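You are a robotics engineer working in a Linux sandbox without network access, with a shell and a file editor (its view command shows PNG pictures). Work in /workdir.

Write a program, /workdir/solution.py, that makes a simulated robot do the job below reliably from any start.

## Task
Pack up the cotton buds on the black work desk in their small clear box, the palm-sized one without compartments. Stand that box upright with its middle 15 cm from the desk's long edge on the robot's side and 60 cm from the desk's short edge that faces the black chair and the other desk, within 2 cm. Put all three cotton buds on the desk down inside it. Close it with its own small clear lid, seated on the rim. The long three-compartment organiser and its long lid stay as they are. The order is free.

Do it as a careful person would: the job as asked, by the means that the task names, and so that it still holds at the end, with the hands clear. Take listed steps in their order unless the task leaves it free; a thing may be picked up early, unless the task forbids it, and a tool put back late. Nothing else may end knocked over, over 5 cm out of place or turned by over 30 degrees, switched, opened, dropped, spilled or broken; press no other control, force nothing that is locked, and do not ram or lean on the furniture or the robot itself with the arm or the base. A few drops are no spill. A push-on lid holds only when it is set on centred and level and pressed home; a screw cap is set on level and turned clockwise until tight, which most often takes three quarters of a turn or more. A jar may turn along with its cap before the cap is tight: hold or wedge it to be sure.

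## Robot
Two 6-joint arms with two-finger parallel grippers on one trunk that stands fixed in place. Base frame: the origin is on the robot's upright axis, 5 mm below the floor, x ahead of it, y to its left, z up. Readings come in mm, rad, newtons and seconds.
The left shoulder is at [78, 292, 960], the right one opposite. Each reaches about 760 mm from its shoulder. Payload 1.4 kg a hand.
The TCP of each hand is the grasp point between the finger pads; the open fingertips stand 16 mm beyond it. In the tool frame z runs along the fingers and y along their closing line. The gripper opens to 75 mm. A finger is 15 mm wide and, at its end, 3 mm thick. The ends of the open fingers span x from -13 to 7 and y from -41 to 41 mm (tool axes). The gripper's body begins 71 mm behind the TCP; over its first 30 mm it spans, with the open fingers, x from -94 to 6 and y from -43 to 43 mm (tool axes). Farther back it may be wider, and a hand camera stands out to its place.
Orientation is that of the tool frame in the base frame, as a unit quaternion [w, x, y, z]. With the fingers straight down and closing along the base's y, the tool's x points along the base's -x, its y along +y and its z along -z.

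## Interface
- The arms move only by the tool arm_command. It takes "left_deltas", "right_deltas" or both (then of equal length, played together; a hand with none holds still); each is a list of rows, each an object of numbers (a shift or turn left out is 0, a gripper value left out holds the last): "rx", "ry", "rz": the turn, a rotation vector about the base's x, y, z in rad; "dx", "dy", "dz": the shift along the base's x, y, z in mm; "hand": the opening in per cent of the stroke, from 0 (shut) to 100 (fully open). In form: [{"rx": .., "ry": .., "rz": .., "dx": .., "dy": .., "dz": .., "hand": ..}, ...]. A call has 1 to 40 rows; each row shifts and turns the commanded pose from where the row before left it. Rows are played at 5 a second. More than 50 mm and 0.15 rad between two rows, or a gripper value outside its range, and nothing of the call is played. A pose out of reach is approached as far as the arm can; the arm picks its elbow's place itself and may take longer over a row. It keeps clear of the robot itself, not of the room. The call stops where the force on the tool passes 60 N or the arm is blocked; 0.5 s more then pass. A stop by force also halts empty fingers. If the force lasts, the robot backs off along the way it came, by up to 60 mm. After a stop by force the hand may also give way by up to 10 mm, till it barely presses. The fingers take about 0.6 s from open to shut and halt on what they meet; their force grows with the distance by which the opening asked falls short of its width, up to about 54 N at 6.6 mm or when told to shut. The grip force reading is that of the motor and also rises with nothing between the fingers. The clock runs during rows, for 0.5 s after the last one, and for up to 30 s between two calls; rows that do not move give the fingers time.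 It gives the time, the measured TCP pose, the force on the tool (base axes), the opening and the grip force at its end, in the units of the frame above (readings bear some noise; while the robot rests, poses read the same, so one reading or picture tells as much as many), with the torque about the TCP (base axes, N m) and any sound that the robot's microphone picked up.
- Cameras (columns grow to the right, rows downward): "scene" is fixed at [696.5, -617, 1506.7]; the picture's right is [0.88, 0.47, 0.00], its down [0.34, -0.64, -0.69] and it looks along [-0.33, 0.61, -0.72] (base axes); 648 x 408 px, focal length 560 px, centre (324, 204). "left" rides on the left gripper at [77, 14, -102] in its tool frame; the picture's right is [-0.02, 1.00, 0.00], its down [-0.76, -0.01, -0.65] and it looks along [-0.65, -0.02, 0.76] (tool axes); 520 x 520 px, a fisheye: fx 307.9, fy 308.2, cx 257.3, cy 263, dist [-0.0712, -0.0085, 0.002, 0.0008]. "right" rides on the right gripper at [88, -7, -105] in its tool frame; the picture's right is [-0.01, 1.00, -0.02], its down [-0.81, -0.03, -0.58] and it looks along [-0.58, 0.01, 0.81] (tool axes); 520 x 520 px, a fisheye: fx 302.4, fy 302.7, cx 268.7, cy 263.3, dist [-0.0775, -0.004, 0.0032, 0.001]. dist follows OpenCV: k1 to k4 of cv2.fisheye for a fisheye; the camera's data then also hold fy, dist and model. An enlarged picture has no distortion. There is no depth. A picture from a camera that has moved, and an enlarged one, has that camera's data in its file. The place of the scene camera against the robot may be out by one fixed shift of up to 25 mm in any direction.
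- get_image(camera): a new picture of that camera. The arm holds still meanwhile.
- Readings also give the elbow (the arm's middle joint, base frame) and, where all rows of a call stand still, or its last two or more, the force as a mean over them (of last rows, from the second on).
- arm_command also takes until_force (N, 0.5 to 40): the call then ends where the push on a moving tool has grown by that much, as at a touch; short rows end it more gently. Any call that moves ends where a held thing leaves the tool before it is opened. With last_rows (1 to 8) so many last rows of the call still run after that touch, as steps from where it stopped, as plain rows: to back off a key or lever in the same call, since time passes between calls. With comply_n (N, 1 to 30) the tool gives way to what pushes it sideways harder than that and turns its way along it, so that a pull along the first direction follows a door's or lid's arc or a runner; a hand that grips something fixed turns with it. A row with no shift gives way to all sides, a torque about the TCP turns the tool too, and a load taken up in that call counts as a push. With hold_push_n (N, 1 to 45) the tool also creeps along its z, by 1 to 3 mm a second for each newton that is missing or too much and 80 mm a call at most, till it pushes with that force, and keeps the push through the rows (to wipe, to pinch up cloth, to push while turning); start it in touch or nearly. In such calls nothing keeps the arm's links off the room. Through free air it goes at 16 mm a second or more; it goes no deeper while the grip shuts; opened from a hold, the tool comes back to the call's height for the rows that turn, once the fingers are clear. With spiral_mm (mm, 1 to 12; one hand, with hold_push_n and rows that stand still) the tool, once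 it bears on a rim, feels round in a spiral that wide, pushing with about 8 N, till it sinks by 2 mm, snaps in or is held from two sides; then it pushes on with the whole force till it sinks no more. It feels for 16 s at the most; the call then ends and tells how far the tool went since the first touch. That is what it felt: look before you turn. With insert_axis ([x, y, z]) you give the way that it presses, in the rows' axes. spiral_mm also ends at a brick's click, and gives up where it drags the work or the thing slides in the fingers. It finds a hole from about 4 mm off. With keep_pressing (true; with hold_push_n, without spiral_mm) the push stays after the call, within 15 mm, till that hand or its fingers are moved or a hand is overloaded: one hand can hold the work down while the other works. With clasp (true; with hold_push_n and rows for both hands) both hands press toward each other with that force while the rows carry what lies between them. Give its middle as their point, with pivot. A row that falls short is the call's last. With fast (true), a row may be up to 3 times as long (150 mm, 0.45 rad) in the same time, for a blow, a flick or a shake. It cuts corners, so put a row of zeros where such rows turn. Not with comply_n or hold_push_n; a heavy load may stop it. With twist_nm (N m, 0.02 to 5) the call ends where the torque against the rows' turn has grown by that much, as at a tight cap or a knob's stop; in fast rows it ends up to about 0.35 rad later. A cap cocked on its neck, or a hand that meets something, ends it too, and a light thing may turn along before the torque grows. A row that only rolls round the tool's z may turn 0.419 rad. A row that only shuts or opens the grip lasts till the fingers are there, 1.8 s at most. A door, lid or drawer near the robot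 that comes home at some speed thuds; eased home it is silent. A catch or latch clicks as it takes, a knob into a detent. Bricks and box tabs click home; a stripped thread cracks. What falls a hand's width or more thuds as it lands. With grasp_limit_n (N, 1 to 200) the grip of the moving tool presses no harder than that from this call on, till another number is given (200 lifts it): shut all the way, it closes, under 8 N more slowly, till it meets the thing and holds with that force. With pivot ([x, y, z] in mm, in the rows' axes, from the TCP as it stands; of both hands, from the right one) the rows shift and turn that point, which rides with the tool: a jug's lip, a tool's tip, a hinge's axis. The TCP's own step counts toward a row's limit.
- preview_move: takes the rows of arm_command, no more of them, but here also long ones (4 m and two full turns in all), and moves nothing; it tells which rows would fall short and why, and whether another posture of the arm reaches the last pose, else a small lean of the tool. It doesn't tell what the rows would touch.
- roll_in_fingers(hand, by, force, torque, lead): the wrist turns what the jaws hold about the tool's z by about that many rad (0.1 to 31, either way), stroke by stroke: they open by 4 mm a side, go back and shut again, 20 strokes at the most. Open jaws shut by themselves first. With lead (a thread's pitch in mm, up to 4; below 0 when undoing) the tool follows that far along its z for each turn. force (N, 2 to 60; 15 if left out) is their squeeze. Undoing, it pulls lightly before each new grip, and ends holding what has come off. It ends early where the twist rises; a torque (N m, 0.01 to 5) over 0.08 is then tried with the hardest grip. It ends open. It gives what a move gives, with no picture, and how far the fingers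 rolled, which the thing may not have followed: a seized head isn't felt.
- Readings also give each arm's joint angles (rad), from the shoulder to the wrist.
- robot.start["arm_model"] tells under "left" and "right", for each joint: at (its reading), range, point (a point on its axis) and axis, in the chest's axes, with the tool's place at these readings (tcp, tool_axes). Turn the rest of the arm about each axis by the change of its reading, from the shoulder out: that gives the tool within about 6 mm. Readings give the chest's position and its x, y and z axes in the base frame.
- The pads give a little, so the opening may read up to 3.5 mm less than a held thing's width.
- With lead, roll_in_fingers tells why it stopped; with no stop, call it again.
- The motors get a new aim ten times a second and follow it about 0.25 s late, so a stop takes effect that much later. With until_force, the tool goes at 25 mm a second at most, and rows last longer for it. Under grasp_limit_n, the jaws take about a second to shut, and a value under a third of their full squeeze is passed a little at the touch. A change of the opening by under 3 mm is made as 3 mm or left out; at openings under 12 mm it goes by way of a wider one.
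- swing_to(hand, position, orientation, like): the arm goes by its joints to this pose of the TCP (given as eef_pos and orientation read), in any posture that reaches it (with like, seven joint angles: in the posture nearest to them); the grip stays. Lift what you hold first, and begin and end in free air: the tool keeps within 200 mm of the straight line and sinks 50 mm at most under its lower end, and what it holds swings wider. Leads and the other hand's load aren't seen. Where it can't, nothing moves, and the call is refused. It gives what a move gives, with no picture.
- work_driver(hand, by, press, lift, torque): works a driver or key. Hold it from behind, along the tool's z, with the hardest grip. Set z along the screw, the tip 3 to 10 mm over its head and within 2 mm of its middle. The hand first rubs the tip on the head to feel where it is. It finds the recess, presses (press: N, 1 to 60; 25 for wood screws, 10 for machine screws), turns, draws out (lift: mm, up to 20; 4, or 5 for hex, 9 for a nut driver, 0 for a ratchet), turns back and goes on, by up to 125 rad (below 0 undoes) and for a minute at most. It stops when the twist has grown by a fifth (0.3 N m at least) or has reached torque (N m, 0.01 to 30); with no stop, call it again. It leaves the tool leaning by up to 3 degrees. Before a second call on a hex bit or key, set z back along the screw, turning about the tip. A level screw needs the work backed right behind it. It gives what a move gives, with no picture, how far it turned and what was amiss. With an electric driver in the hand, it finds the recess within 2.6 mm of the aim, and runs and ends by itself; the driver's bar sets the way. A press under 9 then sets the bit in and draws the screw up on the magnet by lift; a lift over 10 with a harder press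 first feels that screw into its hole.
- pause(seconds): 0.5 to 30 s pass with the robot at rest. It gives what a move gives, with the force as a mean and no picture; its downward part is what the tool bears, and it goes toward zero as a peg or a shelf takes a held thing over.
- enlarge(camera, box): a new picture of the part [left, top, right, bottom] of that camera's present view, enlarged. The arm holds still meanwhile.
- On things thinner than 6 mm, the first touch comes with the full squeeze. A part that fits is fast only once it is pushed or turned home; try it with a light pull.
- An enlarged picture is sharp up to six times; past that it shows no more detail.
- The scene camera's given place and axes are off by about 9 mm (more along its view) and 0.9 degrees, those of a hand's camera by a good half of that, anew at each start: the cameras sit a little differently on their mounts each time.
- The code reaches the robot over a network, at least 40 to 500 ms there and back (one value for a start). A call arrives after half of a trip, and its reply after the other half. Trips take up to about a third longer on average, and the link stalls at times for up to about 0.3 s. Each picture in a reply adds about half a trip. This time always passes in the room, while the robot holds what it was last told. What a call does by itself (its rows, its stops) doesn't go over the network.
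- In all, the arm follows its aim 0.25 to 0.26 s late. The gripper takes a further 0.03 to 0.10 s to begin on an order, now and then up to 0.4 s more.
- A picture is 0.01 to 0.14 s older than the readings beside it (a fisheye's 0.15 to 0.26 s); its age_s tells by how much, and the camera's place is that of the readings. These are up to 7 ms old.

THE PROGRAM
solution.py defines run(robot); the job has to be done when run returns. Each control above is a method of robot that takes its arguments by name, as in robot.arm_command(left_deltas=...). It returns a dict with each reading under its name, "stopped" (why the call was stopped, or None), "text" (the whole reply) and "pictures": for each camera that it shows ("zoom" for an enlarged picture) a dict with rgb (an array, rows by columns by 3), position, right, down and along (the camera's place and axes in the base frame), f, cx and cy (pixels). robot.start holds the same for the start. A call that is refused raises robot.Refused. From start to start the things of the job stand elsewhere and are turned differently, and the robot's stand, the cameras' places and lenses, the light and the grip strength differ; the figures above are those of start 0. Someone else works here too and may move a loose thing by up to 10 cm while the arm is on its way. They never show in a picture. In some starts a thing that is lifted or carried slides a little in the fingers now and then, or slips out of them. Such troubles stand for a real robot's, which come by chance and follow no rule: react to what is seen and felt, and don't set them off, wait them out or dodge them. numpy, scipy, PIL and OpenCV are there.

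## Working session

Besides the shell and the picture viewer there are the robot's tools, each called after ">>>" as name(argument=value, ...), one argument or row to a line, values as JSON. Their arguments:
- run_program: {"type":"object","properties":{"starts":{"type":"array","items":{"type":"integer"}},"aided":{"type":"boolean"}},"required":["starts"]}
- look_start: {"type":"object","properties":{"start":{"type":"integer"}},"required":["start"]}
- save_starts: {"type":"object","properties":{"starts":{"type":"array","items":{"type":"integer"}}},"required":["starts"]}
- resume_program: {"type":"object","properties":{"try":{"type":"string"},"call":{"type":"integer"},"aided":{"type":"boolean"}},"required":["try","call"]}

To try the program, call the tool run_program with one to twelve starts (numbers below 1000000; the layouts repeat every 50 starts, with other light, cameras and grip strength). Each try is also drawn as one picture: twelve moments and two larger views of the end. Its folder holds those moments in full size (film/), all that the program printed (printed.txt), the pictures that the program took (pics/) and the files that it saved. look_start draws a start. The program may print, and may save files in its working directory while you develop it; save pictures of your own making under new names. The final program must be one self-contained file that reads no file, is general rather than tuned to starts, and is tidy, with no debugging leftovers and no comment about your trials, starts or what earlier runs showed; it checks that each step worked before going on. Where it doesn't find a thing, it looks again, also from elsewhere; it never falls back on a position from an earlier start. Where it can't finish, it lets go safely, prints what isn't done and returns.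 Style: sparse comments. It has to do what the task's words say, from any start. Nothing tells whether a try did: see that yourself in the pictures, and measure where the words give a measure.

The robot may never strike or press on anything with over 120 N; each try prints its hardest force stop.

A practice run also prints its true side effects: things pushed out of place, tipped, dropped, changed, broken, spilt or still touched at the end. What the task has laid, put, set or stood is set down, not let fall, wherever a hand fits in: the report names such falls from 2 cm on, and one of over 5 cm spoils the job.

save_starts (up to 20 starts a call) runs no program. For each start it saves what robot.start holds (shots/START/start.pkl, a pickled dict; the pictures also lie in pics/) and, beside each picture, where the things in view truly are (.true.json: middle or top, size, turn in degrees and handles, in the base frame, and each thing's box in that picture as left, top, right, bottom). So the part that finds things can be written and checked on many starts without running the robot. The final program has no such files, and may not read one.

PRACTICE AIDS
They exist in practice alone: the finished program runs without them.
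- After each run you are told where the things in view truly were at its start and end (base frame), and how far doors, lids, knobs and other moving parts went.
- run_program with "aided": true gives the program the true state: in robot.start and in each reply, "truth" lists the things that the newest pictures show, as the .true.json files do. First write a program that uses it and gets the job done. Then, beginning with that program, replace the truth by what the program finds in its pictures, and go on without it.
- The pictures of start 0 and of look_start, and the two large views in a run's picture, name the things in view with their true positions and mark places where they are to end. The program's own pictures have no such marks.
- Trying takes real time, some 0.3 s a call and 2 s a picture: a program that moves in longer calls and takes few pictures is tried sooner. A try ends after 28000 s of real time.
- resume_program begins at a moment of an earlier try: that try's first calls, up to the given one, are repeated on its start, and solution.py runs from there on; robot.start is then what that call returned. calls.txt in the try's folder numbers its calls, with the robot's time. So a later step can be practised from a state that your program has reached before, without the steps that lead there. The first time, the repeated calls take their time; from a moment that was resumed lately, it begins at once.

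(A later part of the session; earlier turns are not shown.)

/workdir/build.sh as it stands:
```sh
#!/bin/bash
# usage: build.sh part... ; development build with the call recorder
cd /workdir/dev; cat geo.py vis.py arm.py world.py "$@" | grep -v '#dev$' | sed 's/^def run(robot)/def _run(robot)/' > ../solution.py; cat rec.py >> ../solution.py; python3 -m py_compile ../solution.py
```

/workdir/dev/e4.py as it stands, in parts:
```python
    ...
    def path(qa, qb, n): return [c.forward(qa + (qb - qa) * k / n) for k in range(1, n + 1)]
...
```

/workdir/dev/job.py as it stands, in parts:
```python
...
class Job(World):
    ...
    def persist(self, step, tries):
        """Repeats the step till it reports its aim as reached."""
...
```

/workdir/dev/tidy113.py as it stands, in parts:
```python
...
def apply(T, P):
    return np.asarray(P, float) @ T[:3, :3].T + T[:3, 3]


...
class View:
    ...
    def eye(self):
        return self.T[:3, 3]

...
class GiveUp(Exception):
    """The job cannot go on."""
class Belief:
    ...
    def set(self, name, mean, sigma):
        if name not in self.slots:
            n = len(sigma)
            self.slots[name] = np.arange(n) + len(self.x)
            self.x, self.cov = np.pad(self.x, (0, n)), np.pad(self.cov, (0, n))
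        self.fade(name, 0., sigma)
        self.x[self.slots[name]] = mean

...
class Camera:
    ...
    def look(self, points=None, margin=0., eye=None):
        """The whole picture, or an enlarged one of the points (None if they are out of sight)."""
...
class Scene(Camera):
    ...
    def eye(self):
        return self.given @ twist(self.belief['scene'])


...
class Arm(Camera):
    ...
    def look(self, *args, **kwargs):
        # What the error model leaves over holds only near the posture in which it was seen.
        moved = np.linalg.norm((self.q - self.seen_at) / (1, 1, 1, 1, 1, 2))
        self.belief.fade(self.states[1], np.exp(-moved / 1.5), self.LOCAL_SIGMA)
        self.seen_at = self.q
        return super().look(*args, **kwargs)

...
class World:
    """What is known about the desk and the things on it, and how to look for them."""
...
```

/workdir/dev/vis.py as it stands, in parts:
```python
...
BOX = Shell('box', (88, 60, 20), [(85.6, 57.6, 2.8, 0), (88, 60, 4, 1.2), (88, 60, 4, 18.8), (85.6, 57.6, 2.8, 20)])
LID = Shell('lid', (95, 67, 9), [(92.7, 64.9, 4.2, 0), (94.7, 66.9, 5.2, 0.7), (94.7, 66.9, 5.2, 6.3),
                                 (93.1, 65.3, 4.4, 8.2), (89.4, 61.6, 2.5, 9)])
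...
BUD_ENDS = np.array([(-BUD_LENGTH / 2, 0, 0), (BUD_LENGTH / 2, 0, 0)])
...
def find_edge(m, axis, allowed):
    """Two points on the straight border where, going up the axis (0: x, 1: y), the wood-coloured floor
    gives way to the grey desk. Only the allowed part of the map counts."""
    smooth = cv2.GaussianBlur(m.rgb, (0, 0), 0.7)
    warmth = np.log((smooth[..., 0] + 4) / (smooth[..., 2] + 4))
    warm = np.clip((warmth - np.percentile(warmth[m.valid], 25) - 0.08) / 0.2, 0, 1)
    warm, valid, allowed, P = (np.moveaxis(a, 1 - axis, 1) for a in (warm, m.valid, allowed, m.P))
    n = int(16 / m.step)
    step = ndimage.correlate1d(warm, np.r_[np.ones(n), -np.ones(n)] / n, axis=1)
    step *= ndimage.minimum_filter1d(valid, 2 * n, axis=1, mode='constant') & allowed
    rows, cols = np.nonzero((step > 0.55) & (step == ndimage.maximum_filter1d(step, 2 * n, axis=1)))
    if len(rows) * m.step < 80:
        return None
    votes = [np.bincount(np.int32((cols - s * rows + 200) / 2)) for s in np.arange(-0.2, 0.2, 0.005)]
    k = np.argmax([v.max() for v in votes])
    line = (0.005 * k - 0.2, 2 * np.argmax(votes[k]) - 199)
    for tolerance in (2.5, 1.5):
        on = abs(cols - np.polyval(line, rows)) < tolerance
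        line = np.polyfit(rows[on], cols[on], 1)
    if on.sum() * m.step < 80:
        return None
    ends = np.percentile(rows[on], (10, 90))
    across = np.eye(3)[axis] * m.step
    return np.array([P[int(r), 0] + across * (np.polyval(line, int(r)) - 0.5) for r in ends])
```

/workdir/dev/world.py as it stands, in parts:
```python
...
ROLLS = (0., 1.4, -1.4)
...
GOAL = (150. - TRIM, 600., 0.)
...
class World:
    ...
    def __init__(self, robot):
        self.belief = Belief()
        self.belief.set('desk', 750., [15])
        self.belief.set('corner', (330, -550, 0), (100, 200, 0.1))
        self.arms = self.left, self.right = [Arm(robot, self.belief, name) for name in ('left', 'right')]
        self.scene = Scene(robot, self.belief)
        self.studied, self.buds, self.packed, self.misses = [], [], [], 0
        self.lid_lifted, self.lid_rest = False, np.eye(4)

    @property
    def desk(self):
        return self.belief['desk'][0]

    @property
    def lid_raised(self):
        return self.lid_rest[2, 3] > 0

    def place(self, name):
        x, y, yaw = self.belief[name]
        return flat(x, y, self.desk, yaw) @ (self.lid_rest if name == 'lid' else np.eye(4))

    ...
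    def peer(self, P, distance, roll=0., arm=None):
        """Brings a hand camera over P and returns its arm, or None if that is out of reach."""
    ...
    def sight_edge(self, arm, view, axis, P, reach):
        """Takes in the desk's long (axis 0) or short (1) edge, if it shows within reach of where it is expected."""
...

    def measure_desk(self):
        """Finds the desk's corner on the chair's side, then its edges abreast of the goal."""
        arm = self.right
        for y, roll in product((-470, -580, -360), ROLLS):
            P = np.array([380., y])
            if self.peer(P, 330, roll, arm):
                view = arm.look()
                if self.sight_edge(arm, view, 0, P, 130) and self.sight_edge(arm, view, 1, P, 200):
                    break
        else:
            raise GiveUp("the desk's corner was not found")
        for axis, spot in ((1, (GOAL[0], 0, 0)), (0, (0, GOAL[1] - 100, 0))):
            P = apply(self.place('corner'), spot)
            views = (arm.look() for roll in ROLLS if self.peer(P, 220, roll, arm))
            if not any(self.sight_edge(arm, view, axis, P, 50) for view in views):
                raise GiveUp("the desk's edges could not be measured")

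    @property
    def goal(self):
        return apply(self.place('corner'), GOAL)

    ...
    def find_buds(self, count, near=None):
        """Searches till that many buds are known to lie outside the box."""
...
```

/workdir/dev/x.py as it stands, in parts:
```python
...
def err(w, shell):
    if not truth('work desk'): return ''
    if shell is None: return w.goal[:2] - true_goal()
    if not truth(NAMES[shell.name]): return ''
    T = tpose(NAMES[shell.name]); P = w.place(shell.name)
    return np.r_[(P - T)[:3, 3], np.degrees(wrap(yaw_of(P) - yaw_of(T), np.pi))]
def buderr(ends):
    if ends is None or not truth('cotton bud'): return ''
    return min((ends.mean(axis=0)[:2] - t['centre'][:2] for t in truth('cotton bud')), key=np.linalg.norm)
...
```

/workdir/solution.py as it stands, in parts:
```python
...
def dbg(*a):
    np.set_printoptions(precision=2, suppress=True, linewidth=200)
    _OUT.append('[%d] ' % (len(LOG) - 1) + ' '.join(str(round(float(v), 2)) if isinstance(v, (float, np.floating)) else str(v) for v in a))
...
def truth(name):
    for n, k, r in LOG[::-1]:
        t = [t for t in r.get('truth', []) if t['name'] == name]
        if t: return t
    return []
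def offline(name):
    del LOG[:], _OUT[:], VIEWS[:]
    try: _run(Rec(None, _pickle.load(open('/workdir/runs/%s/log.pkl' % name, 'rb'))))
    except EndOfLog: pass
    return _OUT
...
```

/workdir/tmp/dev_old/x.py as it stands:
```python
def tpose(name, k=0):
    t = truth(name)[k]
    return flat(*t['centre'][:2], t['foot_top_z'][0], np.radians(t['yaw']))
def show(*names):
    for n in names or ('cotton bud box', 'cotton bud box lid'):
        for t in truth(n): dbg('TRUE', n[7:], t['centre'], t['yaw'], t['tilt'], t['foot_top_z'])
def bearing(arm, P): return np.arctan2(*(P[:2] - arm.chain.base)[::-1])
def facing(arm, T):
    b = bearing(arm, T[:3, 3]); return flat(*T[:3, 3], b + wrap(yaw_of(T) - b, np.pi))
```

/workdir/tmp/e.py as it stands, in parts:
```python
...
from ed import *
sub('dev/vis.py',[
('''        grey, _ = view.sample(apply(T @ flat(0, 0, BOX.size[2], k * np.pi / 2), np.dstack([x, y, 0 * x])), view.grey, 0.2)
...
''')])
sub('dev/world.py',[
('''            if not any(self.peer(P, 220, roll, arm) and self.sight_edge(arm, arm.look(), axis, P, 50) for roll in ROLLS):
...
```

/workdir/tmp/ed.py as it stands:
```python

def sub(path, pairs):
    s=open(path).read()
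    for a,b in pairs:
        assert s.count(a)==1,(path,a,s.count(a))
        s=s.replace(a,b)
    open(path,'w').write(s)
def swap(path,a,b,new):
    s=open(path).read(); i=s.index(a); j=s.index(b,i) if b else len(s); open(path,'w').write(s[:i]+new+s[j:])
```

>>> run_program(
  starts=[527],
  aided=true,
)

```text
start 527: the program ran to its end; ended at 130 s after 50 calls; force stops 0; side effects: none; picture: runs/116_start527/film.png
truly, at the start (base frame, mm): cotton bud box middle [520.0, -187.0, 769.0], turned 11.0 degrees; work desk top [729.0, 129.0, 760.0], turned -84.0 degrees; cotton bud middle [464.0, 349.0, 762.0], turned 126.0 degrees; cotton bud middle [386.0, 57.0, 762.0], turned 88.0 degrees; cotton bud middle [676.0, 253.0, 762.0], turned 48.0 degrees; cotton bud box lid middle [582.0, -16.0, 764.0], turned -17.0 degrees
truly, at the end (base frame, mm): cotton bud box middle [520.0, -187.0, 769.0], turned 11.0 degrees; work desk top [729.0, 129.0, 760.0], turned -84.0 degrees; cotton bud middle [464.0, 349.0, 762.0], turned 126.0 degrees; cotton bud middle [386.0, 57.0, 762.0], turned 88.0 degrees; cotton bud middle [676.0, 253.0, 762.0], turned 48.0 degrees; cotton bud box lid middle [582.0, -16.0, 764.0], turned -17.0 degrees; silver stud pouch middle [830.0, -13.0, 763.0]; pink bead pouch middle [816.0, 61.0, 763.0]; nail sticker sheet middle [776.0, -232.0, 760.0], its own corners [[758.0, -281.0, 760.0], [817.0, -263.0, 760.0], [793.0, -184.0, 760.0], [734.0, -202.0, 760.0]], 100% lying open; sixty second key middle [641.0, 577.0, 849.0], slid to -0.0 (shut 0.0, open 2.0); empty film wrapper middle [857.0, -69.0, 762.0], its own corners [[818.0, -59.0, 764.0], [820.0, -81.0, 760.0], [895.0, -79.0, 764.0], [894.0, -57.0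, 760.0]], 87% lying open; black bead pouch middle [857.0, -160.0, 766.0]; thirty second key middle [632.0, 660.0, 849.0], slid to -0.0 (shut 0.0, open 2.0); practice tile middle [663.0, 465.0, 764.0], turned -9.0 degrees
truly, parts that move: sixty second key slides from 0 (shut) to 2 (open) mm: -0 at the start, -0 to -0 on the way, -0 at the end; thirty second key slides from 0 (shut) to 2 (open) mm: -0 at the start, -0 to -0 on the way, -0 at the end
OK [ 4.03 -4.5 ] [ 3.16 -5.02  1.51 -0.85] [ 2.34 -4.72  1.51  0.14] misses 4
```

```bash
cd /workdir && grep -v "\] go" runs/116_start527/dbg.txt | cut -c1-140
```

```text
[3] tip 1.59 [ 1.51 -5.53  5.5   0.    0.    0.  ]
[4] tip 1.72 [-2.72 -4.9  18.4   0.   -0.   -0.  ]
[6] tip 0.4 [-2.8  -4.8  18.38  0.   -0.   -0.  ]
[10] tip 0.64 [ 1.56  1.53  2.88 -0.    0.   -0.  ]
[11] tip 0.86 [ 2.56  1.91 -2.54 -0.    0.   -0.  ]
[13] tip 1.22 [ 2.8   1.96 -2.56 -0.    0.   -0.  ]
[15] cand scene box 0.98 [575.  -5.] 162.0
[17]    fit 0.87 0.61
[17]    fit 0.29 0.34
[17]    fit 0.0 0.24
[17] see right box 0.61 [ -4.23 -22.89] [-3.7   1.48 -5.57]
[17]    fit 0.99 0.71
[17]    fit 0.27 0.4
[17]    fit 0.0 0.71
[17]    rival 0.71
[19]    fit 0.99 0.64
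[19]    fit 0.0 0.26
[19] see right box 0.64 [ -4.41 -30.53] [ 2.16  5.7  -2.58]
[19]    fit 0.99 0.72
[19]    fit 0.0 0.72
[19]    rival 0.72
[21]    fit 0.94 0.51
[21]    fit 0.32 0.33
[21]    fit 0.0 0.31
[21] see right box 0.51 [ -7.99 -16.51] [12.98  1.16 -2.27]
[21]    fit 0.91 0.67
[21]    fit 0.0 0.67
[21]    rival 0.67
[21] cand scene box 0.94 [ 505. -185.] 9.0
[23]    fit 0.97 0.65
[23]    fit 0.3 0.21
[23]    fit 0.0 0.32
[23] see right box 0.65 [ 1.76 -7.29] [8.37 1.33 4.1 ]
[23]    fit 0.97 0.48
[23]    fit 0.0 0.49
[23]    rival 0.48
[23]    rim 0.19
[23]    misfit 2.13 err [-3.49 -5.95  1.05 -1.3 ]
[25]    fit 0.98 0.66
[25]    fit 0.26 0.27
[25]    fit 0.0 0.66
[25] see right box 0.66 [2.17 1.55] [-1.7   0.75  1.71]
[25]    misfit 2.36 err [ 2.1  -4.78  0.74  0.1 ]
[27]    fit 0.99 0.69
[27]    fit 0.0 0.69
[27] see right box 0.69 [-0.76 -1.44] [1.82 0.23 0.02]
[27]    misfit 1.35 err [ 3.1  -5.05  1.16  0.89]
[29]    fit 0.98 0.67
[29]    fit 0.28 0.38
[29]    fit 0.0 0.67
[29] see right box 0.67 [-1.16 -1.12] [0.35 0.11 0.02]
[29]    misfit 0.61 err [ 2.38 -5.78  1.44  0.35]
[31]    fit 0.96 0.7
[31]    fit 0.0 0.7
[31] see right box 0.7 [ 0.37 -1.63] [0.85 0.24 0.15]
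[31]    misfit 1.4 err [ 2.61 -6.5   1.42 -0.02]
[33] edge 0 True 1.59 goal err [-7.11 13.61]
[33] no edge 1
[35] edge 0 True 0.18 goal err [-7.7  12.46]
[35] no edge 1
[37] no edge 0
[39] edge 0 True 0.3 goal err [-7.14 13.72]
[39] no edge 1
[41] edge 0 True 0.49 goal err [-7.43 22.86]
[41] edge 1 True 0.46 goal err [-4.09 -0.68]
[43] edge 1 True 1.56 goal err [ 2.74 -5.52]
[45] edge 0 True 0.75 goal err [ 4.03 -5.59]
[47]    fit 0.98 0.81
[47]    fit 0.33 0.36
[47]    fit 0.0 0.29
[47] see scene box 0.81 [ 1.07 23.7 ] [13.75  0.42  0.47]
[47]    misfit 1.46 err [ 2.66 -5.14  1.42 -0.83]
[48] cand scene lid 0.98 [585.  -22.5] 162.0
[50]    fit 0.98 0.71
[50]    fit 0.28 0.37
[50]    fit 0.0 0.71
[50] see right lid 0.71 [-2.54  0.85] [-0.87  0.57 -0.6 ]
[50]    fit 0.98 0.63
[50]    fit 0.0 0.63
[50]    rival 0.63
[50]    rim -0.03
[50]    misfit 1.03 err [ 2.34 -4.72  1.51  0.14]
```

```bash
cd /workdir && nproc && ls runs/*/log.pkl | wc -l && cp solution.py tmp/sol40.py && mkdir -p tmp/edges && cat > tmp/grab_edges.py <<'E'
import sys,os,glob,pickle,numpy as np
os.environ['OMP_NUM_THREADS']='1'
sys.path.insert(0,'/workdir/tmp'); import sol40 as S, cv2; cv2.setNumThreads(1)
from multiprocessing import Pool
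old=S.find_edge
def one(name):
    D=[]
    def spy(m,axis,allowed):
        r=old(m,axis,allowed); D.append(dict(rgb=m.rgb.astype(np.float16),valid=m.valid,lo=m.lo,z=m.z,axis=axis,allowed=allowed,old=r,call=len(S.LOG)-1,desk=(S.truth('work desk') or [None])[0])); return r
    S.find_edge=spy
    try: S.offline(name)
    except Exception as e: print(name,'ERR',repr(e)[:80])
    if D: pickle.dump(D,open('/workdir/tmp/edges/%s.pkl'%name,'wb'))
    return len(D)
names={}
for f in sorted(glob.glob('/workdir/runs/*/log.pkl')):
    n=f.split('/')[-2]; d='/workdir/runs/%s/dbg.txt'%n
    if os.path.exists(d) and '] edge 0' in open(d).read() and os.path.getsize(f)>1e6: names[n.split('start')[1]]=n
print(len(names))
sys.stdout=open(os.devnull,'w')
with Pool(4) as p: r=p.map(one,list(names.values()),1)
sys.stderr.write('%d %d\n'%(sum(r),sum(x>0 for x in r)))
E
time timeout 560 python3 tmp/grab_edges.py; ls tmp/edges | wc -l
```

```text
2
189
62
real	9m20.017s
user	0m0.428s
sys	0m0.062s
```

```bash
cd /workdir && pkill -f grab_edges; python3 - <<'E'
import sys; sys.path.insert(0,'tmp')
from ed import sub
sub('tmp/grab_edges.py',[("old=S.find_edge\n","old=S.find_edge\nmd=S.World.measure_desk\ndef md2(self): md(self); raise S.EndOfLog\nS.World.measure_desk=md2\n"),
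("with Pool(4) as p: r=p.map(one,list(names.values()),1)","with Pool(2) as p: r=p.map(one,[n for n in sorted(names.values())[::-1] if not os.path.exists('/workdir/tmp/edges/%s.pkl'%n)],1)"),
("import sys,os,glob,pickle,numpy as np\nos.environ['OMP_NUM_THREADS']='1'","import sys,os\nos.environ['OMP_NUM_THREADS']=os.environ['OPENBLAS_NUM_THREADS']='1'\nimport glob,pickle,numpy as np")])
E
echo ok
```

```text
ok
```

```bash
cd /workdir && grep -c md2 tmp/grab_edges.py; time timeout 560 python3 tmp/grab_edges.py; ls tmp/edges | wc -l
```

```text
2
97
95140 33

real	2m40.926s
user	5m6.722s
sys	0m3.091s
```

```bash
cd /workdir && cat > tmp/ev_edges.py <<'E'
import sys,glob,pickle,numpy as np,cv2,types
from scipy import ndimage
def load(pat='*'):
    for f in sorted(glob.glob('/workdir/tmp/edges/%s.pkl'%pat)):
        for d in pickle.load(open(f,'rb')):
            h,w=d['valid'].shape; x,y=np.meshgrid(d['lo'][0]+2.*np.arange(w),d['lo'][1]+2.*np.arange(h))
            d['m']=types.SimpleNamespace(rgb=d['rgb'].astype(np.float32),valid=d['valid'],P=np.dstack([x,y,0*x+d['z']]),step=2.); d['name']=f.split('/')[-1][:-4]
            yield d
def off(d,pts):
    if pts is None or d['desk'] is None: return np.nan
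    t=d['desk']; a=np.radians(t['yaw']); u=np.array([np.cos(a),np.sin(a)]); v=np.array([-u[1],u[0]]); r=pts[:,:2]-t['top'][:2]
    e=(r@v+t['size'][1]/2) if d['axis']==0 else t['size'][0]/2-r@u
    return e[np.argmax(abs(e))]
if __name__=='__main__':
    T=[]
    for d in load('116*'):
        m=d['m']; s=cv2.GaussianBlur(m.rgb,(0,0),.7); w=np.log((s[...,0]+4)/(s[...,2]+4))
        print(d['call'],d['axis'],d['old'] is not None,np.percentile(w[m.valid],(3,8,15,25,50,75)).round(2))
        warm=np.clip((w-np.percentile(w[m.valid],25)-.08)/.2,0,1)
        if d['old'] is None: T.append(np.vstack([cv2.resize(np.uint8(x),(380,380)) for x in (np.clip(m.rgb[...,::-1]*1.5,0,255)*m.valid[...,None],np.dstack([warm*200+55*d['allowed'],warm*200,warm*200])*m.valid[...,None])]))
    cv2.imwrite('/workdir/tmp/a.png',np.hstack(T))
    D=list(load()); print(len(D),'missed',[(d['name'],d['axis']) for d in D if d['old'] is None])
E
python3 tmp/ev_edges.py
```

```text
33 0 True [0.05 0.07 0.1  0.13 0.25 0.34]
33 1 False [0.04 0.06 0.09 0.12 0.24 0.35]
35 0 True [0.05 0.07 0.1  0.12 0.21 0.34]
35 1 False [0.04 0.06 0.09 0.11 0.18 0.33]
37 0 False [0.09 0.11 0.14 0.18 0.31 0.4 ]
39 0 True [0.07 0.09 0.11 0.15 0.26 0.35]
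39 1 False [0.06 0.09 0.11 0.14 0.23 0.35]
41 0 True [0.05 0.08 0.1  0.13 0.23 0.35]
41 1 True [0.03 0.05 0.08 0.11 0.22 0.36]
43 1 True [0.03 0.05 0.07 0.1  0.15 0.35]
45 0 True [0.01 0.01 0.03 0.05 0.11 0.35]
397 missed [('058_start118', 1), ('062_start124', 1), ('067_start216', 1), ('067_start216', 1), ('070_start214', 1), ('070_start217', 1), ('083_start101', 1), ('083_start309', 1), ('116_start527', 1), ('116_start527', 1), ('116_start527', 0), ('116_start527', 1)]
```

View /workdir/tmp/a.png

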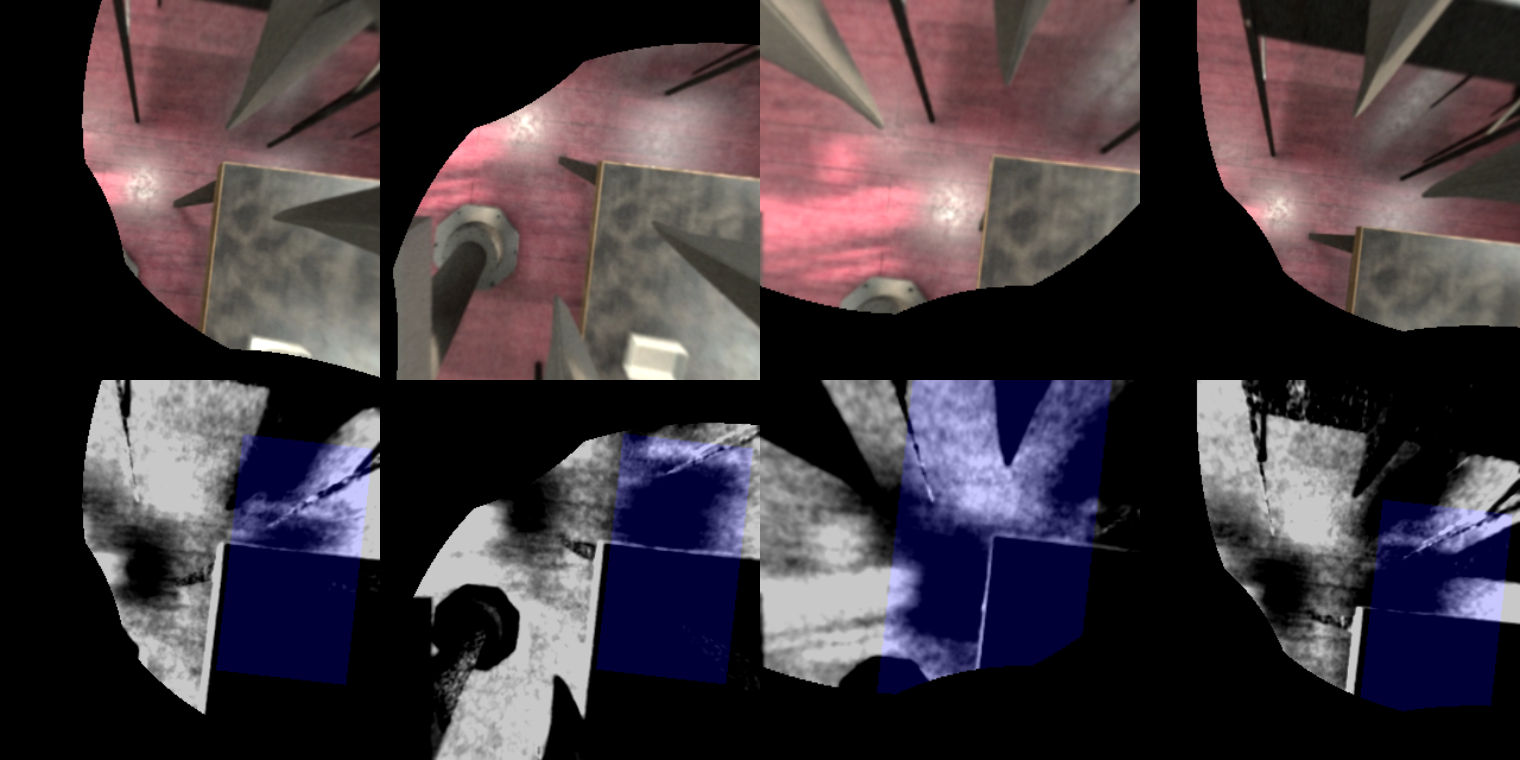

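```bash
cd /workdir && cat > tmp/ev2.py <<'E'
import sys; sys.path.insert(0,'/workdir/tmp')
from ev_edges import *
def find_edge(m, axis, allowed, pct=25, o=(.04,.08), s=(.1,.2), least=.55):
    level = np.log(cv2.GaussianBlur(m.rgb, (0, 0), 0.7) + 4)
    redness = level[..., :1] - level[..., 1:]
    warm = np.clip((redness - np.percentile(redness[m.valid], pct, axis=0) - o) / s, 0, 1).max(axis=2)
    warm, valid, allowed, P = (np.moveaxis(a, 1 - axis, 1) for a in (warm, m.valid, allowed, m.P))
    n = int(16 / m.step)
    step = ndimage.correlate1d(warm, np.r_[np.ones(n), -np.ones(n)] / n, axis=1)
    step *= ndimage.minimum_filter1d(valid, 2 * n, axis=1, mode='constant') & allowed
    rows, cols = np.nonzero((step > least) & (step == ndimage.maximum_filter1d(step, 2 * n, axis=1)))
    if len(rows) * m.step < 80:
        return None,0
    votes = [np.bincount(np.int32((cols - s * rows + 200) / 2)) for s in np.arange(-0.2, 0.2, 0.005)]
    k = np.argmax([v.max() for v in votes])
    line = (0.005 * k - 0.2, 2 * np.argmax(votes[k]) - 199)
    for tolerance in (2.5, 1.5):
        on = abs(cols - np.polyval(line, rows)) < tolerance
        line = np.polyfit(rows[on], cols[on], 1)
    if on.sum() * m.step < 80:
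        return None,on.sum()*2
    ends = np.percentile(rows[on], (10, 90))
    across = np.eye(3)[axis] * m.step
    return np.array([P[int(r), 0] + across * (np.polyval(line, int(r)) - 0.5) for r in ends]),on.sum()*2
D=list(load()); ax=np.array([d['axis'] for d in D])
def faded(m,k):
    g=m.rgb.mean(2,keepdims=True); return types.SimpleNamespace(rgb=g+(m.rgb-g)*k,valid=m.valid,P=m.P,step=2.)
np.set_printoptions(precision=1,suppress=True,linewidth=200)
for kw in (dict(o=(9,.08)),dict(),dict(pct=15),dict(pct=15,o=(.05,.08),s=(.12,.2)),dict(pct=15,least=.45)):
  for k in (1,.6):
    R=[find_edge(faded(d['m'],k),d['axis'],d['allowed'],**kw) for d in D]
    e=np.array([off(d,r[0]) for d,r in zip(D,R)]); L=np.array([r[1] for r in R])
    print(kw,k,'miss',sum(r[0] is None for r in R),'len',np.percentile(L,(1,5,50)),'err0',np.nanpercentile(e[ax==0],(0,5,50,95,100)),'err1',np.nanpercentile(e[ax==1],(0,5,50,95,100)),[(d['name'],d['axis']) for d,r in zip(D,R) if r[0] is None][:4] if k==1 else '')
E
python3 tmp/ev2.py
```

```text
{'o': (9, 0.08)} 1 miss 12 len [  0.   97.6 220. ] err0 [-11.   -9.5  -3.4   2.6   6.7] err1 [-12.4  -8.   -3.8  -0.5   1.8] [('058_start118', 1), ('062_start124', 1), ('067_start216', 1), ('067_start216', 1)]
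{'o': (9, 0.08)} 0.6 miss 106 len [  0.   0. 146.] err0 [-12.1 -10.6  -4.9   0.6   4.9] err1 [-14.3 -10.3  -5.4  -1.9   0.1] 
{} 1 miss 0 len [113.9 159.6 220. ] err0 [-11.3  -9.3  -3.5   2.6   6.7] err1 [-12.4  -8.   -4.   -0.6   2. ] []
{} 0.6 miss 14 len [  0.  88. 210.] err0 [-38.2 -12.3  -5.4  -1.1   4.1] err1 [-81.3 -11.   -5.7  -2.8   0.5] 
{'pct': 15} 1 miss 0 len [143.9 164.  220. ] err0 [-63.5  -9.4  -3.1   2.9   7.1] err1 [-12.2  -7.7  -3.4   0.7   2.5] []
{'pct': 15} 0.6 miss 7 len [ 71.  103.6 220. ] err0 [-13.  -11.2  -5.    0.9   4.9] err1 [-13.9 -10.1  -5.2  -1.9   1.1] 
{'pct': 15, 'o': (0.05, 0.08), 's': (0.12, 0.2)} 1 miss 0 len [115.9 156.  220. ] err0 [-10.6  -9.   -3.2   2.8   7.1] err1 [-12.2  -7.8  -3.6   0.5   2.6] []
{'pct': 15, 'o': (0.05, 0.08), 's': (0.12, 0.2)} 0.6 miss 23 len [  0.   71.6 194. ] err0 [-39.3 -11.1  -5.1   0.3   4.9] err1 [-82.1 -10.8  -5.3  -1.9   0.3] 
{'pct': 15, 'least': 0.45} 1 miss 0 len [147.9 169.6 220. ] err0 [-63.5  -9.4  -3.1   2.9   7.3] err1 [-12.2  -7.7  -3.4   0.7   2.5] []
{'pct': 15, 'least': 0.45} 0.6 miss 1 len [ 83.9 120.  220. ] err0 [-12.9 -11.3  -4.8   0.9   4.9] err1 [-13.8  -9.6  -5.2  -1.9   1. ] 
```

```bash
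cd /workdir && sed '/^np.set_printoptions/,$d' tmp/ev2.py > tmp/ev3.py && cat >> tmp/ev3.py <<'E'
T=[]
for kw,k in ((dict(pct=15),1),(dict(),.6)):
  for d in D:
    m=faded(d['m'],k); r,L=find_edge(m,d['axis'],d['allowed'],**kw)
    if abs(off(d,r))>20:
        print(d['name'],d['call'],d['axis'],off(d,r),L,find_edge(d['m'],d['axis'],d['allowed'])[1])
        lv=np.log(cv2.GaussianBlur(m.rgb,(0,0),.7)+4); red=lv[...,:1]-lv[...,1:]; w=np.clip((red-np.percentile(red[m.valid],kw.get('pct',25),axis=0)-(.04,.08))/(.1,.2),0,1)
        im=np.uint8(np.clip(m.rgb[...,::-1]*1.5,0,255)*m.valid[...,None]).copy(); p=np.int32((r[:,:2]-d['lo'])/2); cv2.line(im,tuple(map(int,p[0])),tuple(map(int,p[1])),(0,255,0),1)
        T.append(np.vstack([cv2.resize(np.uint8(x),(300,300)) for x in (im,np.dstack([80*d['allowed'],w*250])*m.valid[...,None])]))
cv2.imwrite('/workdir/tmp/a.png',np.hstack(T[:5]))
E
python3 tmp/ev3.py
```

```text
116_start527 41 0 -63.5481958039457 110 104
116_start527 37 0 -22.12675502305541 110 158
116_start527 41 0 -38.235486059617585 108 104
116_start527 41 1 -81.29003719158482 128 142
```

View /workdir/tmp/a.png

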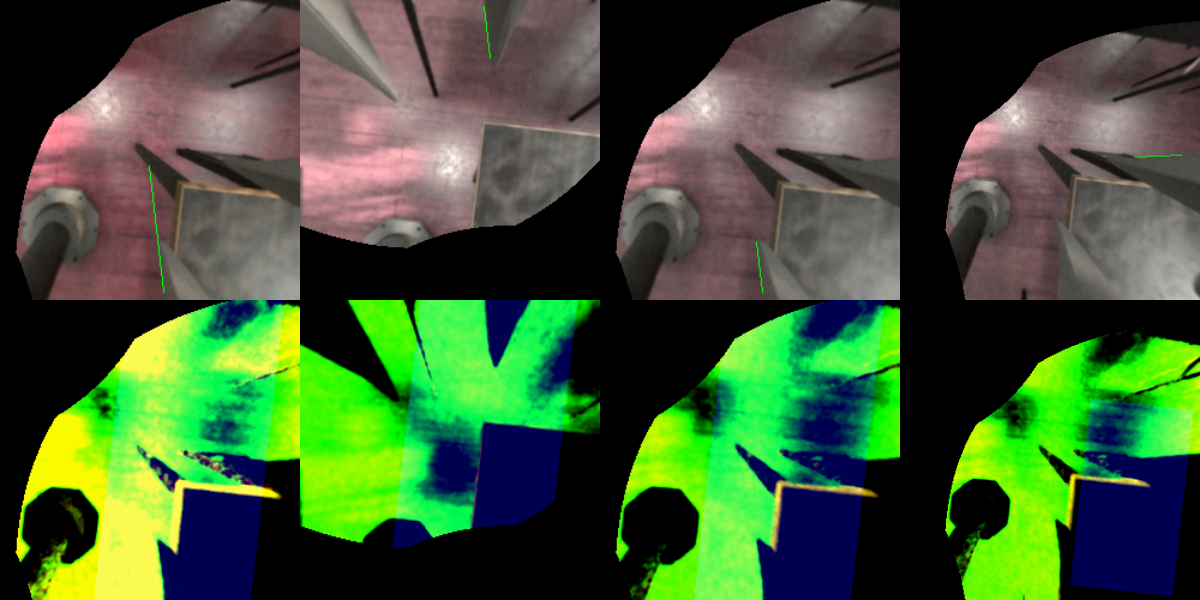

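```bash
cd /workdir && python3 - <<'E'
import sys; sys.path.insert(0,'tmp')
from ed import sub
sub('dev/vis.py',[("""    smooth = cv2.GaussianBlur(m.rgb, (0, 0), 0.7)
    warmth = np.log((smooth[..., 0] + 4) / (smooth[..., 2] + 4))
    warm = np.clip((warmth - np.percentile(warmth[m.valid], 25) - 0.08) / 0.2, 0, 1)
""","""    level = np.log(cv2.GaussianBlur(m.rgb, (0, 0), 0.7) + 4)
    warmth = (level[..., :1] - level[..., 1:]) / (0.1, 0.2)
    warm = np.clip(warmth - np.percentile(warmth[m.valid], 25, axis=0) - 0.4, 0, 1).max(axis=2)
""")])
src=open('dev/world.py').read()
a=src.index('    def measure_desk'); b=src.index('    @property\n    def goal')
src=src[:a]+'''    def measure_desk(self):
        """Finds the desk's corner on the chair's side, and confirms it by its edges abreast of the goal."""
        def confirm(axis, spot):
            Q = apply(self.place('corner'), spot)
            views = (arm.look() for roll in ROLLS if self.peer(Q, 220, roll, arm))
            return any(self.sight_edge(arm, view, axis, Q, 50) for view in views)
        arm = self.right
        for y, roll in product((-470, -360, -580), ROLLS):
            P = np.array([380., y])
            self.belief.set('corner', (330, -550, 0), (100, 200, 0.1))
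            if self.peer(P, 330, roll, arm):
                view = arm.look()
                if (self.sight_edge(arm, view, 0, P, 130) and self.sight_edge(arm, view, 1, P, 200)
                        and confirm(1, (GOAL[0], 0, 0)) and confirm(0, (0, GOAL[1] - 100, 0))):
                    return
        raise GiveUp("the desk's edges were not found")

'''+src[b:]
src=src.replace("        self.belief.set('desk', 750., [15])\n        self.belief.set('corner', (330, -550, 0), (100, 200, 0.1))\n","        self.belief.set('desk', 750., [15])\n")
open('dev/world.py','w').write(src)
E
grep -n "'corner'" dev/world.py dev/job.py dev/x.py | cut -c1-120
cat > dev/e40.py <<'E'
def _run(robot):
    job = Job(robot)
    try:
        job.persist(job.survey, 4); job.find_buds(3)
        print('OK', err(job, None).round(), err(job, BOX).round(), err(job, LID).round(), 'edge misses', sum('no edge' in l or re.search('edge . False', l) is not None for l in _OUT), 'buds', [round(np.linalg.norm(buderr(apply(T, BUD_ENDS)))) for T in job.buds])
    except GiveUp as e: print('GIVEUP', e)
E
./build.sh x.py job.py e40.py
```

```text
dev/world.py:173:        local = apply(inv(self.place('corner')), m.P)
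dev/world.py:184:            eye = inv(self.place('corner')) @ arm.eye()
dev/world.py:187:        ok = self.belief.update(arm.states + ['corner', 'desk'], residual, 5)
dev/world.py:194:            Q = apply(self.place('corner'), spot)
dev/world.py:200:            self.belief.set('corner', (330, -550, 0), (100, 200, 0.1))
dev/world.py:210:        return apply(self.place('corner'), GOAL)
dev/job.py:65:        corner = self.place('corner')
dev/job.py:71:        return T[0, 3] < CLEAR_OF_BODY or (inv(self.place('corner')) @ T)[0, 3] < 45
```

>>> save_starts(
  starts=[600,601,602,603,604,605,606,607,608,609,610,611,612,613,614,615,616,617,618,619],
)

```text
shots/600: start.pkl, pics/000_scene.true.json, pics/000_right.true.json, pics/000_left.true.json
shots/601: start.pkl, pics/000_scene.true.json, pics/000_right.true.json, pics/000_left.true.json
shots/602: start.pkl, pics/000_scene.true.json, pics/000_right.true.json, pics/000_left.true.json
shots/603: start.pkl, pics/000_scene.true.json, pics/000_right.true.json, pics/000_left.true.json
shots/604: start.pkl, pics/000_scene.true.json, pics/000_right.true.json, pics/000_left.true.json
shots/605: start.pkl, pics/000_scene.true.json, pics/000_right.true.json, pics/000_left.true.json
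shots/606: start.pkl, pics/000_scene.true.json, pics/000_right.true.json, pics/000_left.true.json
shots/607: start.pkl, pics/000_scene.true.json, pics/000_right.true.json, pics/000_left.true.json
shots/608: start.pkl, pics/000_scene.true.json, pics/000_right.true.json, pics/000_left.true.json
shots/609: start.pkl, pics/000_scene.true.json, pics/000_right.true.json, pics/000_left.true.json
shots/610: start.pkl, pics/000_scene.true.json, pics/000_right.true.json, pics/000_left.true.json
shots/611: start.pkl, pics/000_scene.true.json, pics/000_right.true.json, pics/000_left.true.json
shots/612: start.pkl, pics/000_scene.true.json, pics/000_right.true.json, pics/000_left.true.json
shots/613: start.pkl, pics/000_scene.true.json, pics/000_right.true.json, pics/000_left.true.json
shots/614: start.pkl, pics/000_scene.true.json, pics/000_right.true.json, pics/000_left.true.json
shots/615: start.pkl, pics/000_scene.true.json, pics/000_right.true.json, pics/000_left.true.json
shots/616: start.pkl, pics/000_scene.true.json, pics/000_right.true.json, pics/000_left.true.json
shots/617: start.pkl, pics/000_scene.true.json, pics/000_right.true.json, pics/000_left.true.json
shots/618: start.pkl, pics/000_scene.true.json, pics/000_right.true.json, pics/000_left.true.json
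shots/619: start.pkl, pics/000_scene.true.json, pics/000_right.true.json, pics/000_left.true.json
```

>>> save_starts(
  starts=[620,621,622,623,624,625,626,627,628,629,630,631,632,633,634,635,636,637,638,639],
)

```text
shots/620: start.pkl, pics/000_scene.true.json, pics/000_right.true.json, pics/000_left.true.json
shots/621: start.pkl, pics/000_scene.true.json, pics/000_right.true.json, pics/000_left.true.json
shots/622: start.pkl, pics/000_scene.true.json, pics/000_right.true.json, pics/000_left.true.json
shots/623: start.pkl, pics/000_scene.true.json, pics/000_right.true.json, pics/000_left.true.json
shots/624: start.pkl, pics/000_scene.true.json, pics/000_right.true.json, pics/000_left.true.json
shots/625: start.pkl, pics/000_scene.true.json, pics/000_right.true.json, pics/000_left.true.json
shots/626: start.pkl, pics/000_scene.true.json, pics/000_right.true.json, pics/000_left.true.json
shots/627: start.pkl, pics/000_scene.true.json, pics/000_right.true.json, pics/000_left.true.json
shots/628: start.pkl, pics/000_scene.true.json, pics/000_right.true.json, pics/000_left.true.json
shots/629: start.pkl, pics/000_scene.true.json, pics/000_right.true.json, pics/000_left.true.json
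shots/630: start.pkl, pics/000_scene.true.json, pics/000_right.true.json, pics/000_left.true.json
shots/631: start.pkl, pics/000_scene.true.json, pics/000_right.true.json, pics/000_left.true.json
shots/632: start.pkl, pics/000_scene.true.json, pics/000_right.true.json, pics/000_left.true.json
shots/633: start.pkl, pics/000_scene.true.json, pics/000_right.true.json, pics/000_left.true.json
shots/634: start.pkl, pics/000_scene.true.json, pics/000_right.true.json, pics/000_left.true.json
shots/635: start.pkl, pics/000_scene.true.json, pics/000_right.true.json, pics/000_left.true.json
shots/636: start.pkl, pics/000_scene.true.json, pics/000_right.true.json, pics/000_left.true.json
shots/637: start.pkl, pics/000_scene.true.json, pics/000_right.true.json, pics/000_left.true.json
shots/638: start.pkl, pics/000_scene.true.json, pics/000_right.true.json, pics/000_left.true.json
shots/639: start.pkl, pics/000_scene.true.json, pics/000_right.true.json, pics/000_left.true.json
```

>>> save_starts(
  starts=[640,641,642,643,644,645,646,647,648,649,650,651,652,653,654,655,656,657,658,659],
)

```text
shots/640: start.pkl, pics/000_scene.true.json, pics/000_right.true.json, pics/000_left.true.json
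shots/641: start.pkl, pics/000_scene.true.json, pics/000_right.true.json, pics/000_left.true.json
shots/642: start.pkl, pics/000_scene.true.json, pics/000_right.true.json, pics/000_left.true.json
shots/643: start.pkl, pics/000_scene.true.json, pics/000_right.true.json, pics/000_left.true.json
shots/644: start.pkl, pics/000_scene.true.json, pics/000_right.true.json, pics/000_left.true.json
shots/645: start.pkl, pics/000_scene.true.json, pics/000_right.true.json, pics/000_left.true.json
shots/646: start.pkl, pics/000_scene.true.json, pics/000_right.true.json, pics/000_left.true.json
shots/647: start.pkl, pics/000_scene.true.json, pics/000_right.true.json, pics/000_left.true.json
shots/648: start.pkl, pics/000_scene.true.json, pics/000_right.true.json, pics/000_left.true.json
shots/649: start.pkl, pics/000_scene.true.json, pics/000_right.true.json, pics/000_left.true.json
shots/650: start.pkl, pics/000_scene.true.json, pics/000_right.true.json, pics/000_left.true.json
shots/651: start.pkl, pics/000_scene.true.json, pics/000_right.true.json, pics/000_left.true.json
shots/652: start.pkl, pics/000_scene.true.json, pics/000_right.true.json, pics/000_left.true.json
shots/653: start.pkl, pics/000_scene.true.json, pics/000_right.true.json, pics/000_left.true.json
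shots/654: start.pkl, pics/000_scene.true.json, pics/000_right.true.json, pics/000_left.true.json
shots/655: start.pkl, pics/000_scene.true.json, pics/000_right.true.json, pics/000_left.true.json
shots/656: start.pkl, pics/000_scene.true.json, pics/000_right.true.json, pics/000_left.true.json
shots/657: start.pkl, pics/000_scene.true.json, pics/000_right.true.json, pics/000_left.true.json
shots/658: start.pkl, pics/000_scene.true.json, pics/000_right.true.json, pics/000_left.true.json
shots/659: start.pkl, pics/000_scene.true.json, pics/000_right.true.json, pics/000_left.true.json
```

>>> save_starts(
  starts=[660,661,662,663,664,665,666,667,668,669,670,671,672,673,674,675,676,677,678,679],
)

```text
shots/660: start.pkl, pics/000_scene.true.json, pics/000_right.true.json, pics/000_left.true.json
shots/661: start.pkl, pics/000_scene.true.json, pics/000_right.true.json, pics/000_left.true.json
shots/662: start.pkl, pics/000_scene.true.json, pics/000_right.true.json, pics/000_left.true.json
shots/663: start.pkl, pics/000_scene.true.json, pics/000_right.true.json, pics/000_left.true.json
shots/664: start.pkl, pics/000_scene.true.json, pics/000_right.true.json, pics/000_left.true.json
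shots/665: start.pkl, pics/000_scene.true.json, pics/000_right.true.json, pics/000_left.true.json
shots/666: start.pkl, pics/000_scene.true.json, pics/000_right.true.json, pics/000_left.true.json
shots/667: start.pkl, pics/000_scene.true.json, pics/000_right.true.json, pics/000_left.true.json
shots/668: start.pkl, pics/000_scene.true.json, pics/000_right.true.json, pics/000_left.true.json
shots/669: start.pkl, pics/000_scene.true.json, pics/000_right.true.json, pics/000_left.true.json
shots/670: start.pkl, pics/000_scene.true.json, pics/000_right.true.json, pics/000_left.true.json
shots/671: start.pkl, pics/000_scene.true.json, pics/000_right.true.json, pics/000_left.true.json
shots/672: start.pkl, pics/000_scene.true.json, pics/000_right.true.json, pics/000_left.true.json
shots/673: start.pkl, pics/000_scene.true.json, pics/000_right.true.json, pics/000_left.true.json
shots/674: start.pkl, pics/000_scene.true.json, pics/000_right.true.json, pics/000_left.true.json
shots/675: start.pkl, pics/000_scene.true.json, pics/000_right.true.json, pics/000_left.true.json
shots/676: start.pkl, pics/000_scene.true.json, pics/000_right.true.json, pics/000_left.true.json
shots/677: start.pkl, pics/000_scene.true.json, pics/000_right.true.json, pics/000_left.true.json
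shots/678: start.pkl, pics/000_scene.true.json, pics/000_right.true.json, pics/000_left.true.json
shots/679: start.pkl, pics/000_scene.true.json, pics/000_right.true.json, pics/000_left.true.json
```

>>> save_starts(
  starts=[680,681,682,683,684,685,686,687,688,689,690,691,692,693,694,695,696,697,698,699],
)

```text
shots/680: start.pkl, pics/000_scene.true.json, pics/000_right.true.json, pics/000_left.true.json
shots/681: start.pkl, pics/000_scene.true.json, pics/000_right.true.json, pics/000_left.true.json
shots/682: start.pkl, pics/000_scene.true.json, pics/000_right.true.json, pics/000_left.true.json
shots/683: start.pkl, pics/000_scene.true.json, pics/000_right.true.json, pics/000_left.true.json
shots/684: start.pkl, pics/000_scene.true.json, pics/000_right.true.json, pics/000_left.true.json
shots/685: start.pkl, pics/000_scene.true.json, pics/000_right.true.json, pics/000_left.true.json
shots/686: start.pkl, pics/000_scene.true.json, pics/000_right.true.json, pics/000_left.true.json
shots/687: start.pkl, pics/000_scene.true.json, pics/000_right.true.json, pics/000_left.true.json
shots/688: start.pkl, pics/000_scene.true.json, pics/000_right.true.json, pics/000_left.true.json
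shots/689: start.pkl, pics/000_scene.true.json, pics/000_right.true.json, pics/000_left.true.json
shots/690: start.pkl, pics/000_scene.true.json, pics/000_right.true.json, pics/000_left.true.json
shots/691: start.pkl, pics/000_scene.true.json, pics/000_right.true.json, pics/000_left.true.json
shots/692: start.pkl, pics/000_scene.true.json, pics/000_right.true.json, pics/000_left.true.json
shots/693: start.pkl, pics/000_scene.true.json, pics/000_right.true.json, pics/000_left.true.json
shots/694: start.pkl, pics/000_scene.true.json, pics/000_right.true.json, pics/000_left.true.json
shots/695: start.pkl, pics/000_scene.true.json, pics/000_right.true.json, pics/000_left.true.json
shots/696: start.pkl, pics/000_scene.true.json, pics/000_right.true.json, pics/000_left.true.json
shots/697: start.pkl, pics/000_scene.true.json, pics/000_right.true.json, pics/000_left.true.json
shots/698: start.pkl, pics/000_scene.true.json, pics/000_right.true.json, pics/000_left.true.json
shots/699: start.pkl, pics/000_scene.true.json, pics/000_right.true.json, pics/000_left.true.json
```

```bash
cd /workdir && cat > tmp/floor.py <<'E'
import glob,cv2,numpy as np,re
seen={}; F={}
for f in sorted(glob.glob('runs/*/pics/000_scene.png')+glob.glob('shots/*/pics/000_scene.png')):
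    s=int(re.search(r'(?:start|shots/)(\d+)',f).group(1))
    if s in seen: continue
    im=cv2.imread(f)[...,::-1].astype(np.float32)+4; F[s]=f
    fl=np.median(im[250:330,20:120].reshape(-1,3),axis=0); dk=np.median(im[200:330,340:420].reshape(-1,3),axis=0)
    d=np.log(fl/dk); h=[]
    for c in ('right','left'):
        g=cv2.imread(f.replace('scene',c)).astype(np.float32)[100:420,100:420].mean(2); l=np.log(g+15)
        h+=[np.median(g),100*np.median(abs(l-cv2.GaussianBlur(l,(0,0),1.)))]
    seen[s]=(d[0]-d[2],d[0]-d[1],dk.mean(),np.percentile(im[180:380,330:450].mean(2),90),*h)
A=np.array(list(seen.values())); S=np.array(list(seen)); np.set_printoptions(precision=2,suppress=True,linewidth=160); pick=[]
new=(S>=600)&(S<700)
for k,n in enumerate(('R/B','R/G','desk','glare','Rbright','Rnoise','Lbright','Lnoise')):
    o=np.argsort(A[new,k]); print(n,'old',np.percentile(A[~new,k],(0,50,100)),'new',np.percentile(A[new,k],(0,100)),'527: %.2f'%seen[527][k],'low',S[new][o[:3]],'high',S[new][o[-3:]]); pick+=list(S[new][o[[0,1,-2,-1]]])
pick=sorted(set(map(int,pick)))[:24]; print(pick); T=[]
for s in pick:
    t=cv2.resize(cv2.imread(F[s]),(240,151),interpolation=cv2.INTER_AREA); cv2.putText(t,str(s),(3,16),0,.5,(0,255,255),2); T.append(t)
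while len(T)%6: T.append(T[0]*0)
cv2.imwrite('tmp/a.png',np.vstack([np.hstack(T[i:i+6]) for i in range(0,len(T),6)]))
E
python3 tmp/floor.py
```

```text
R/B old [-0.47  0.05  0.69] new [-0.13  0.62] 527: 0.07 low [626 672 657] high [659 624 641]
R/G old [-0.3   0.02  0.53] new [-0.05  0.46] 527: 0.06 low [657 626 645] high [613 650 680]
desk old [ 22.67  49.   172.67] new [21.33 92.67] 527: 49.67 low [607 601 630] high [611 608 664]
glare old [ 50.33  95.67 258.  ] new [ 50.33 206.33] 527: 81.67 low [648 643 669] high [629 623 608]
Rbright old [30.67 50.   81.  ] new [33.67 85.67] 527: 51.00 low [690 636 672] high [652 637 616]
Rnoise old [0.64 1.2  2.37] new [0.6  2.41] 527: 1.73 low [631 663 650] high [657 636 690]
Lbright old [28.67 47.67 74.67] new [30.33 70.33] 527: 57.00 low [636 651 663] high [629 650 616]
Lnoise old [0.58 1.12 2.42] new [0.59 2.38] 527: 1.00 low [629 633 602] high [671 636 657]
[601, 607, 608, 616, 623, 624, 626, 629, 631, 633, 636, 637, 641, 643, 648, 650, 651, 657, 663, 664, 672, 680, 690]
```

View /workdir/tmp/a.png

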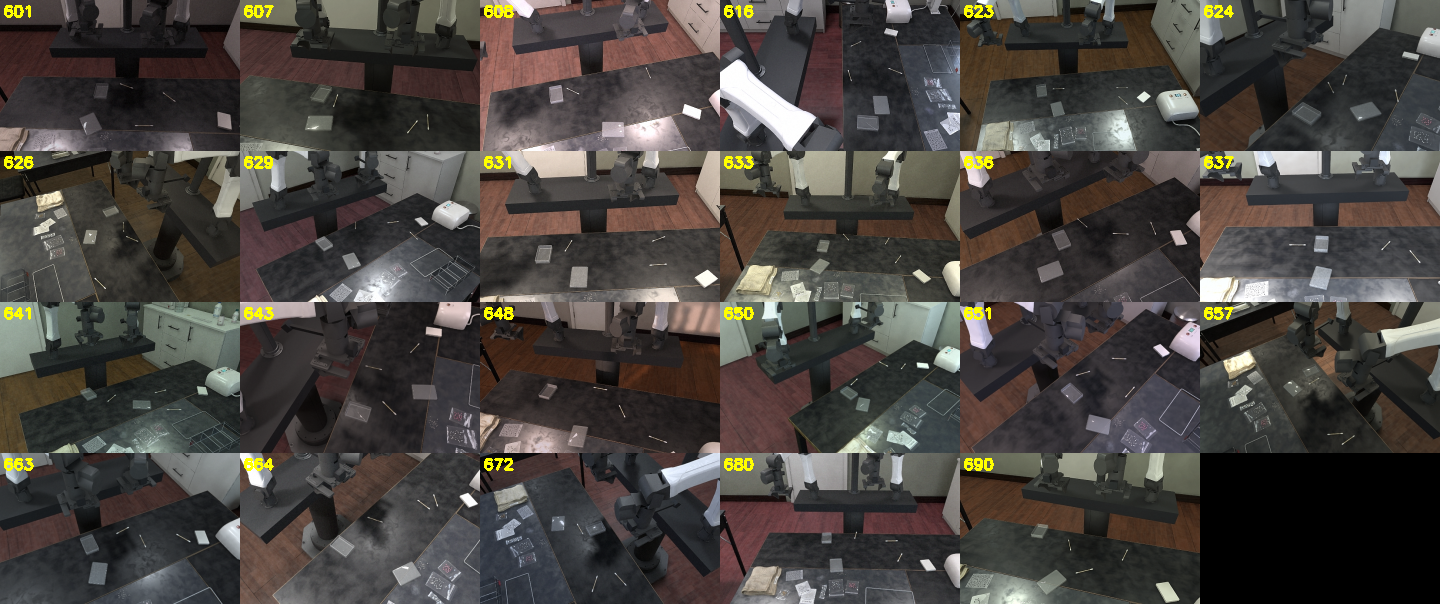

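```bash
cd /workdir && ./build.sh x.py job.py
```

```text
(no output)
```

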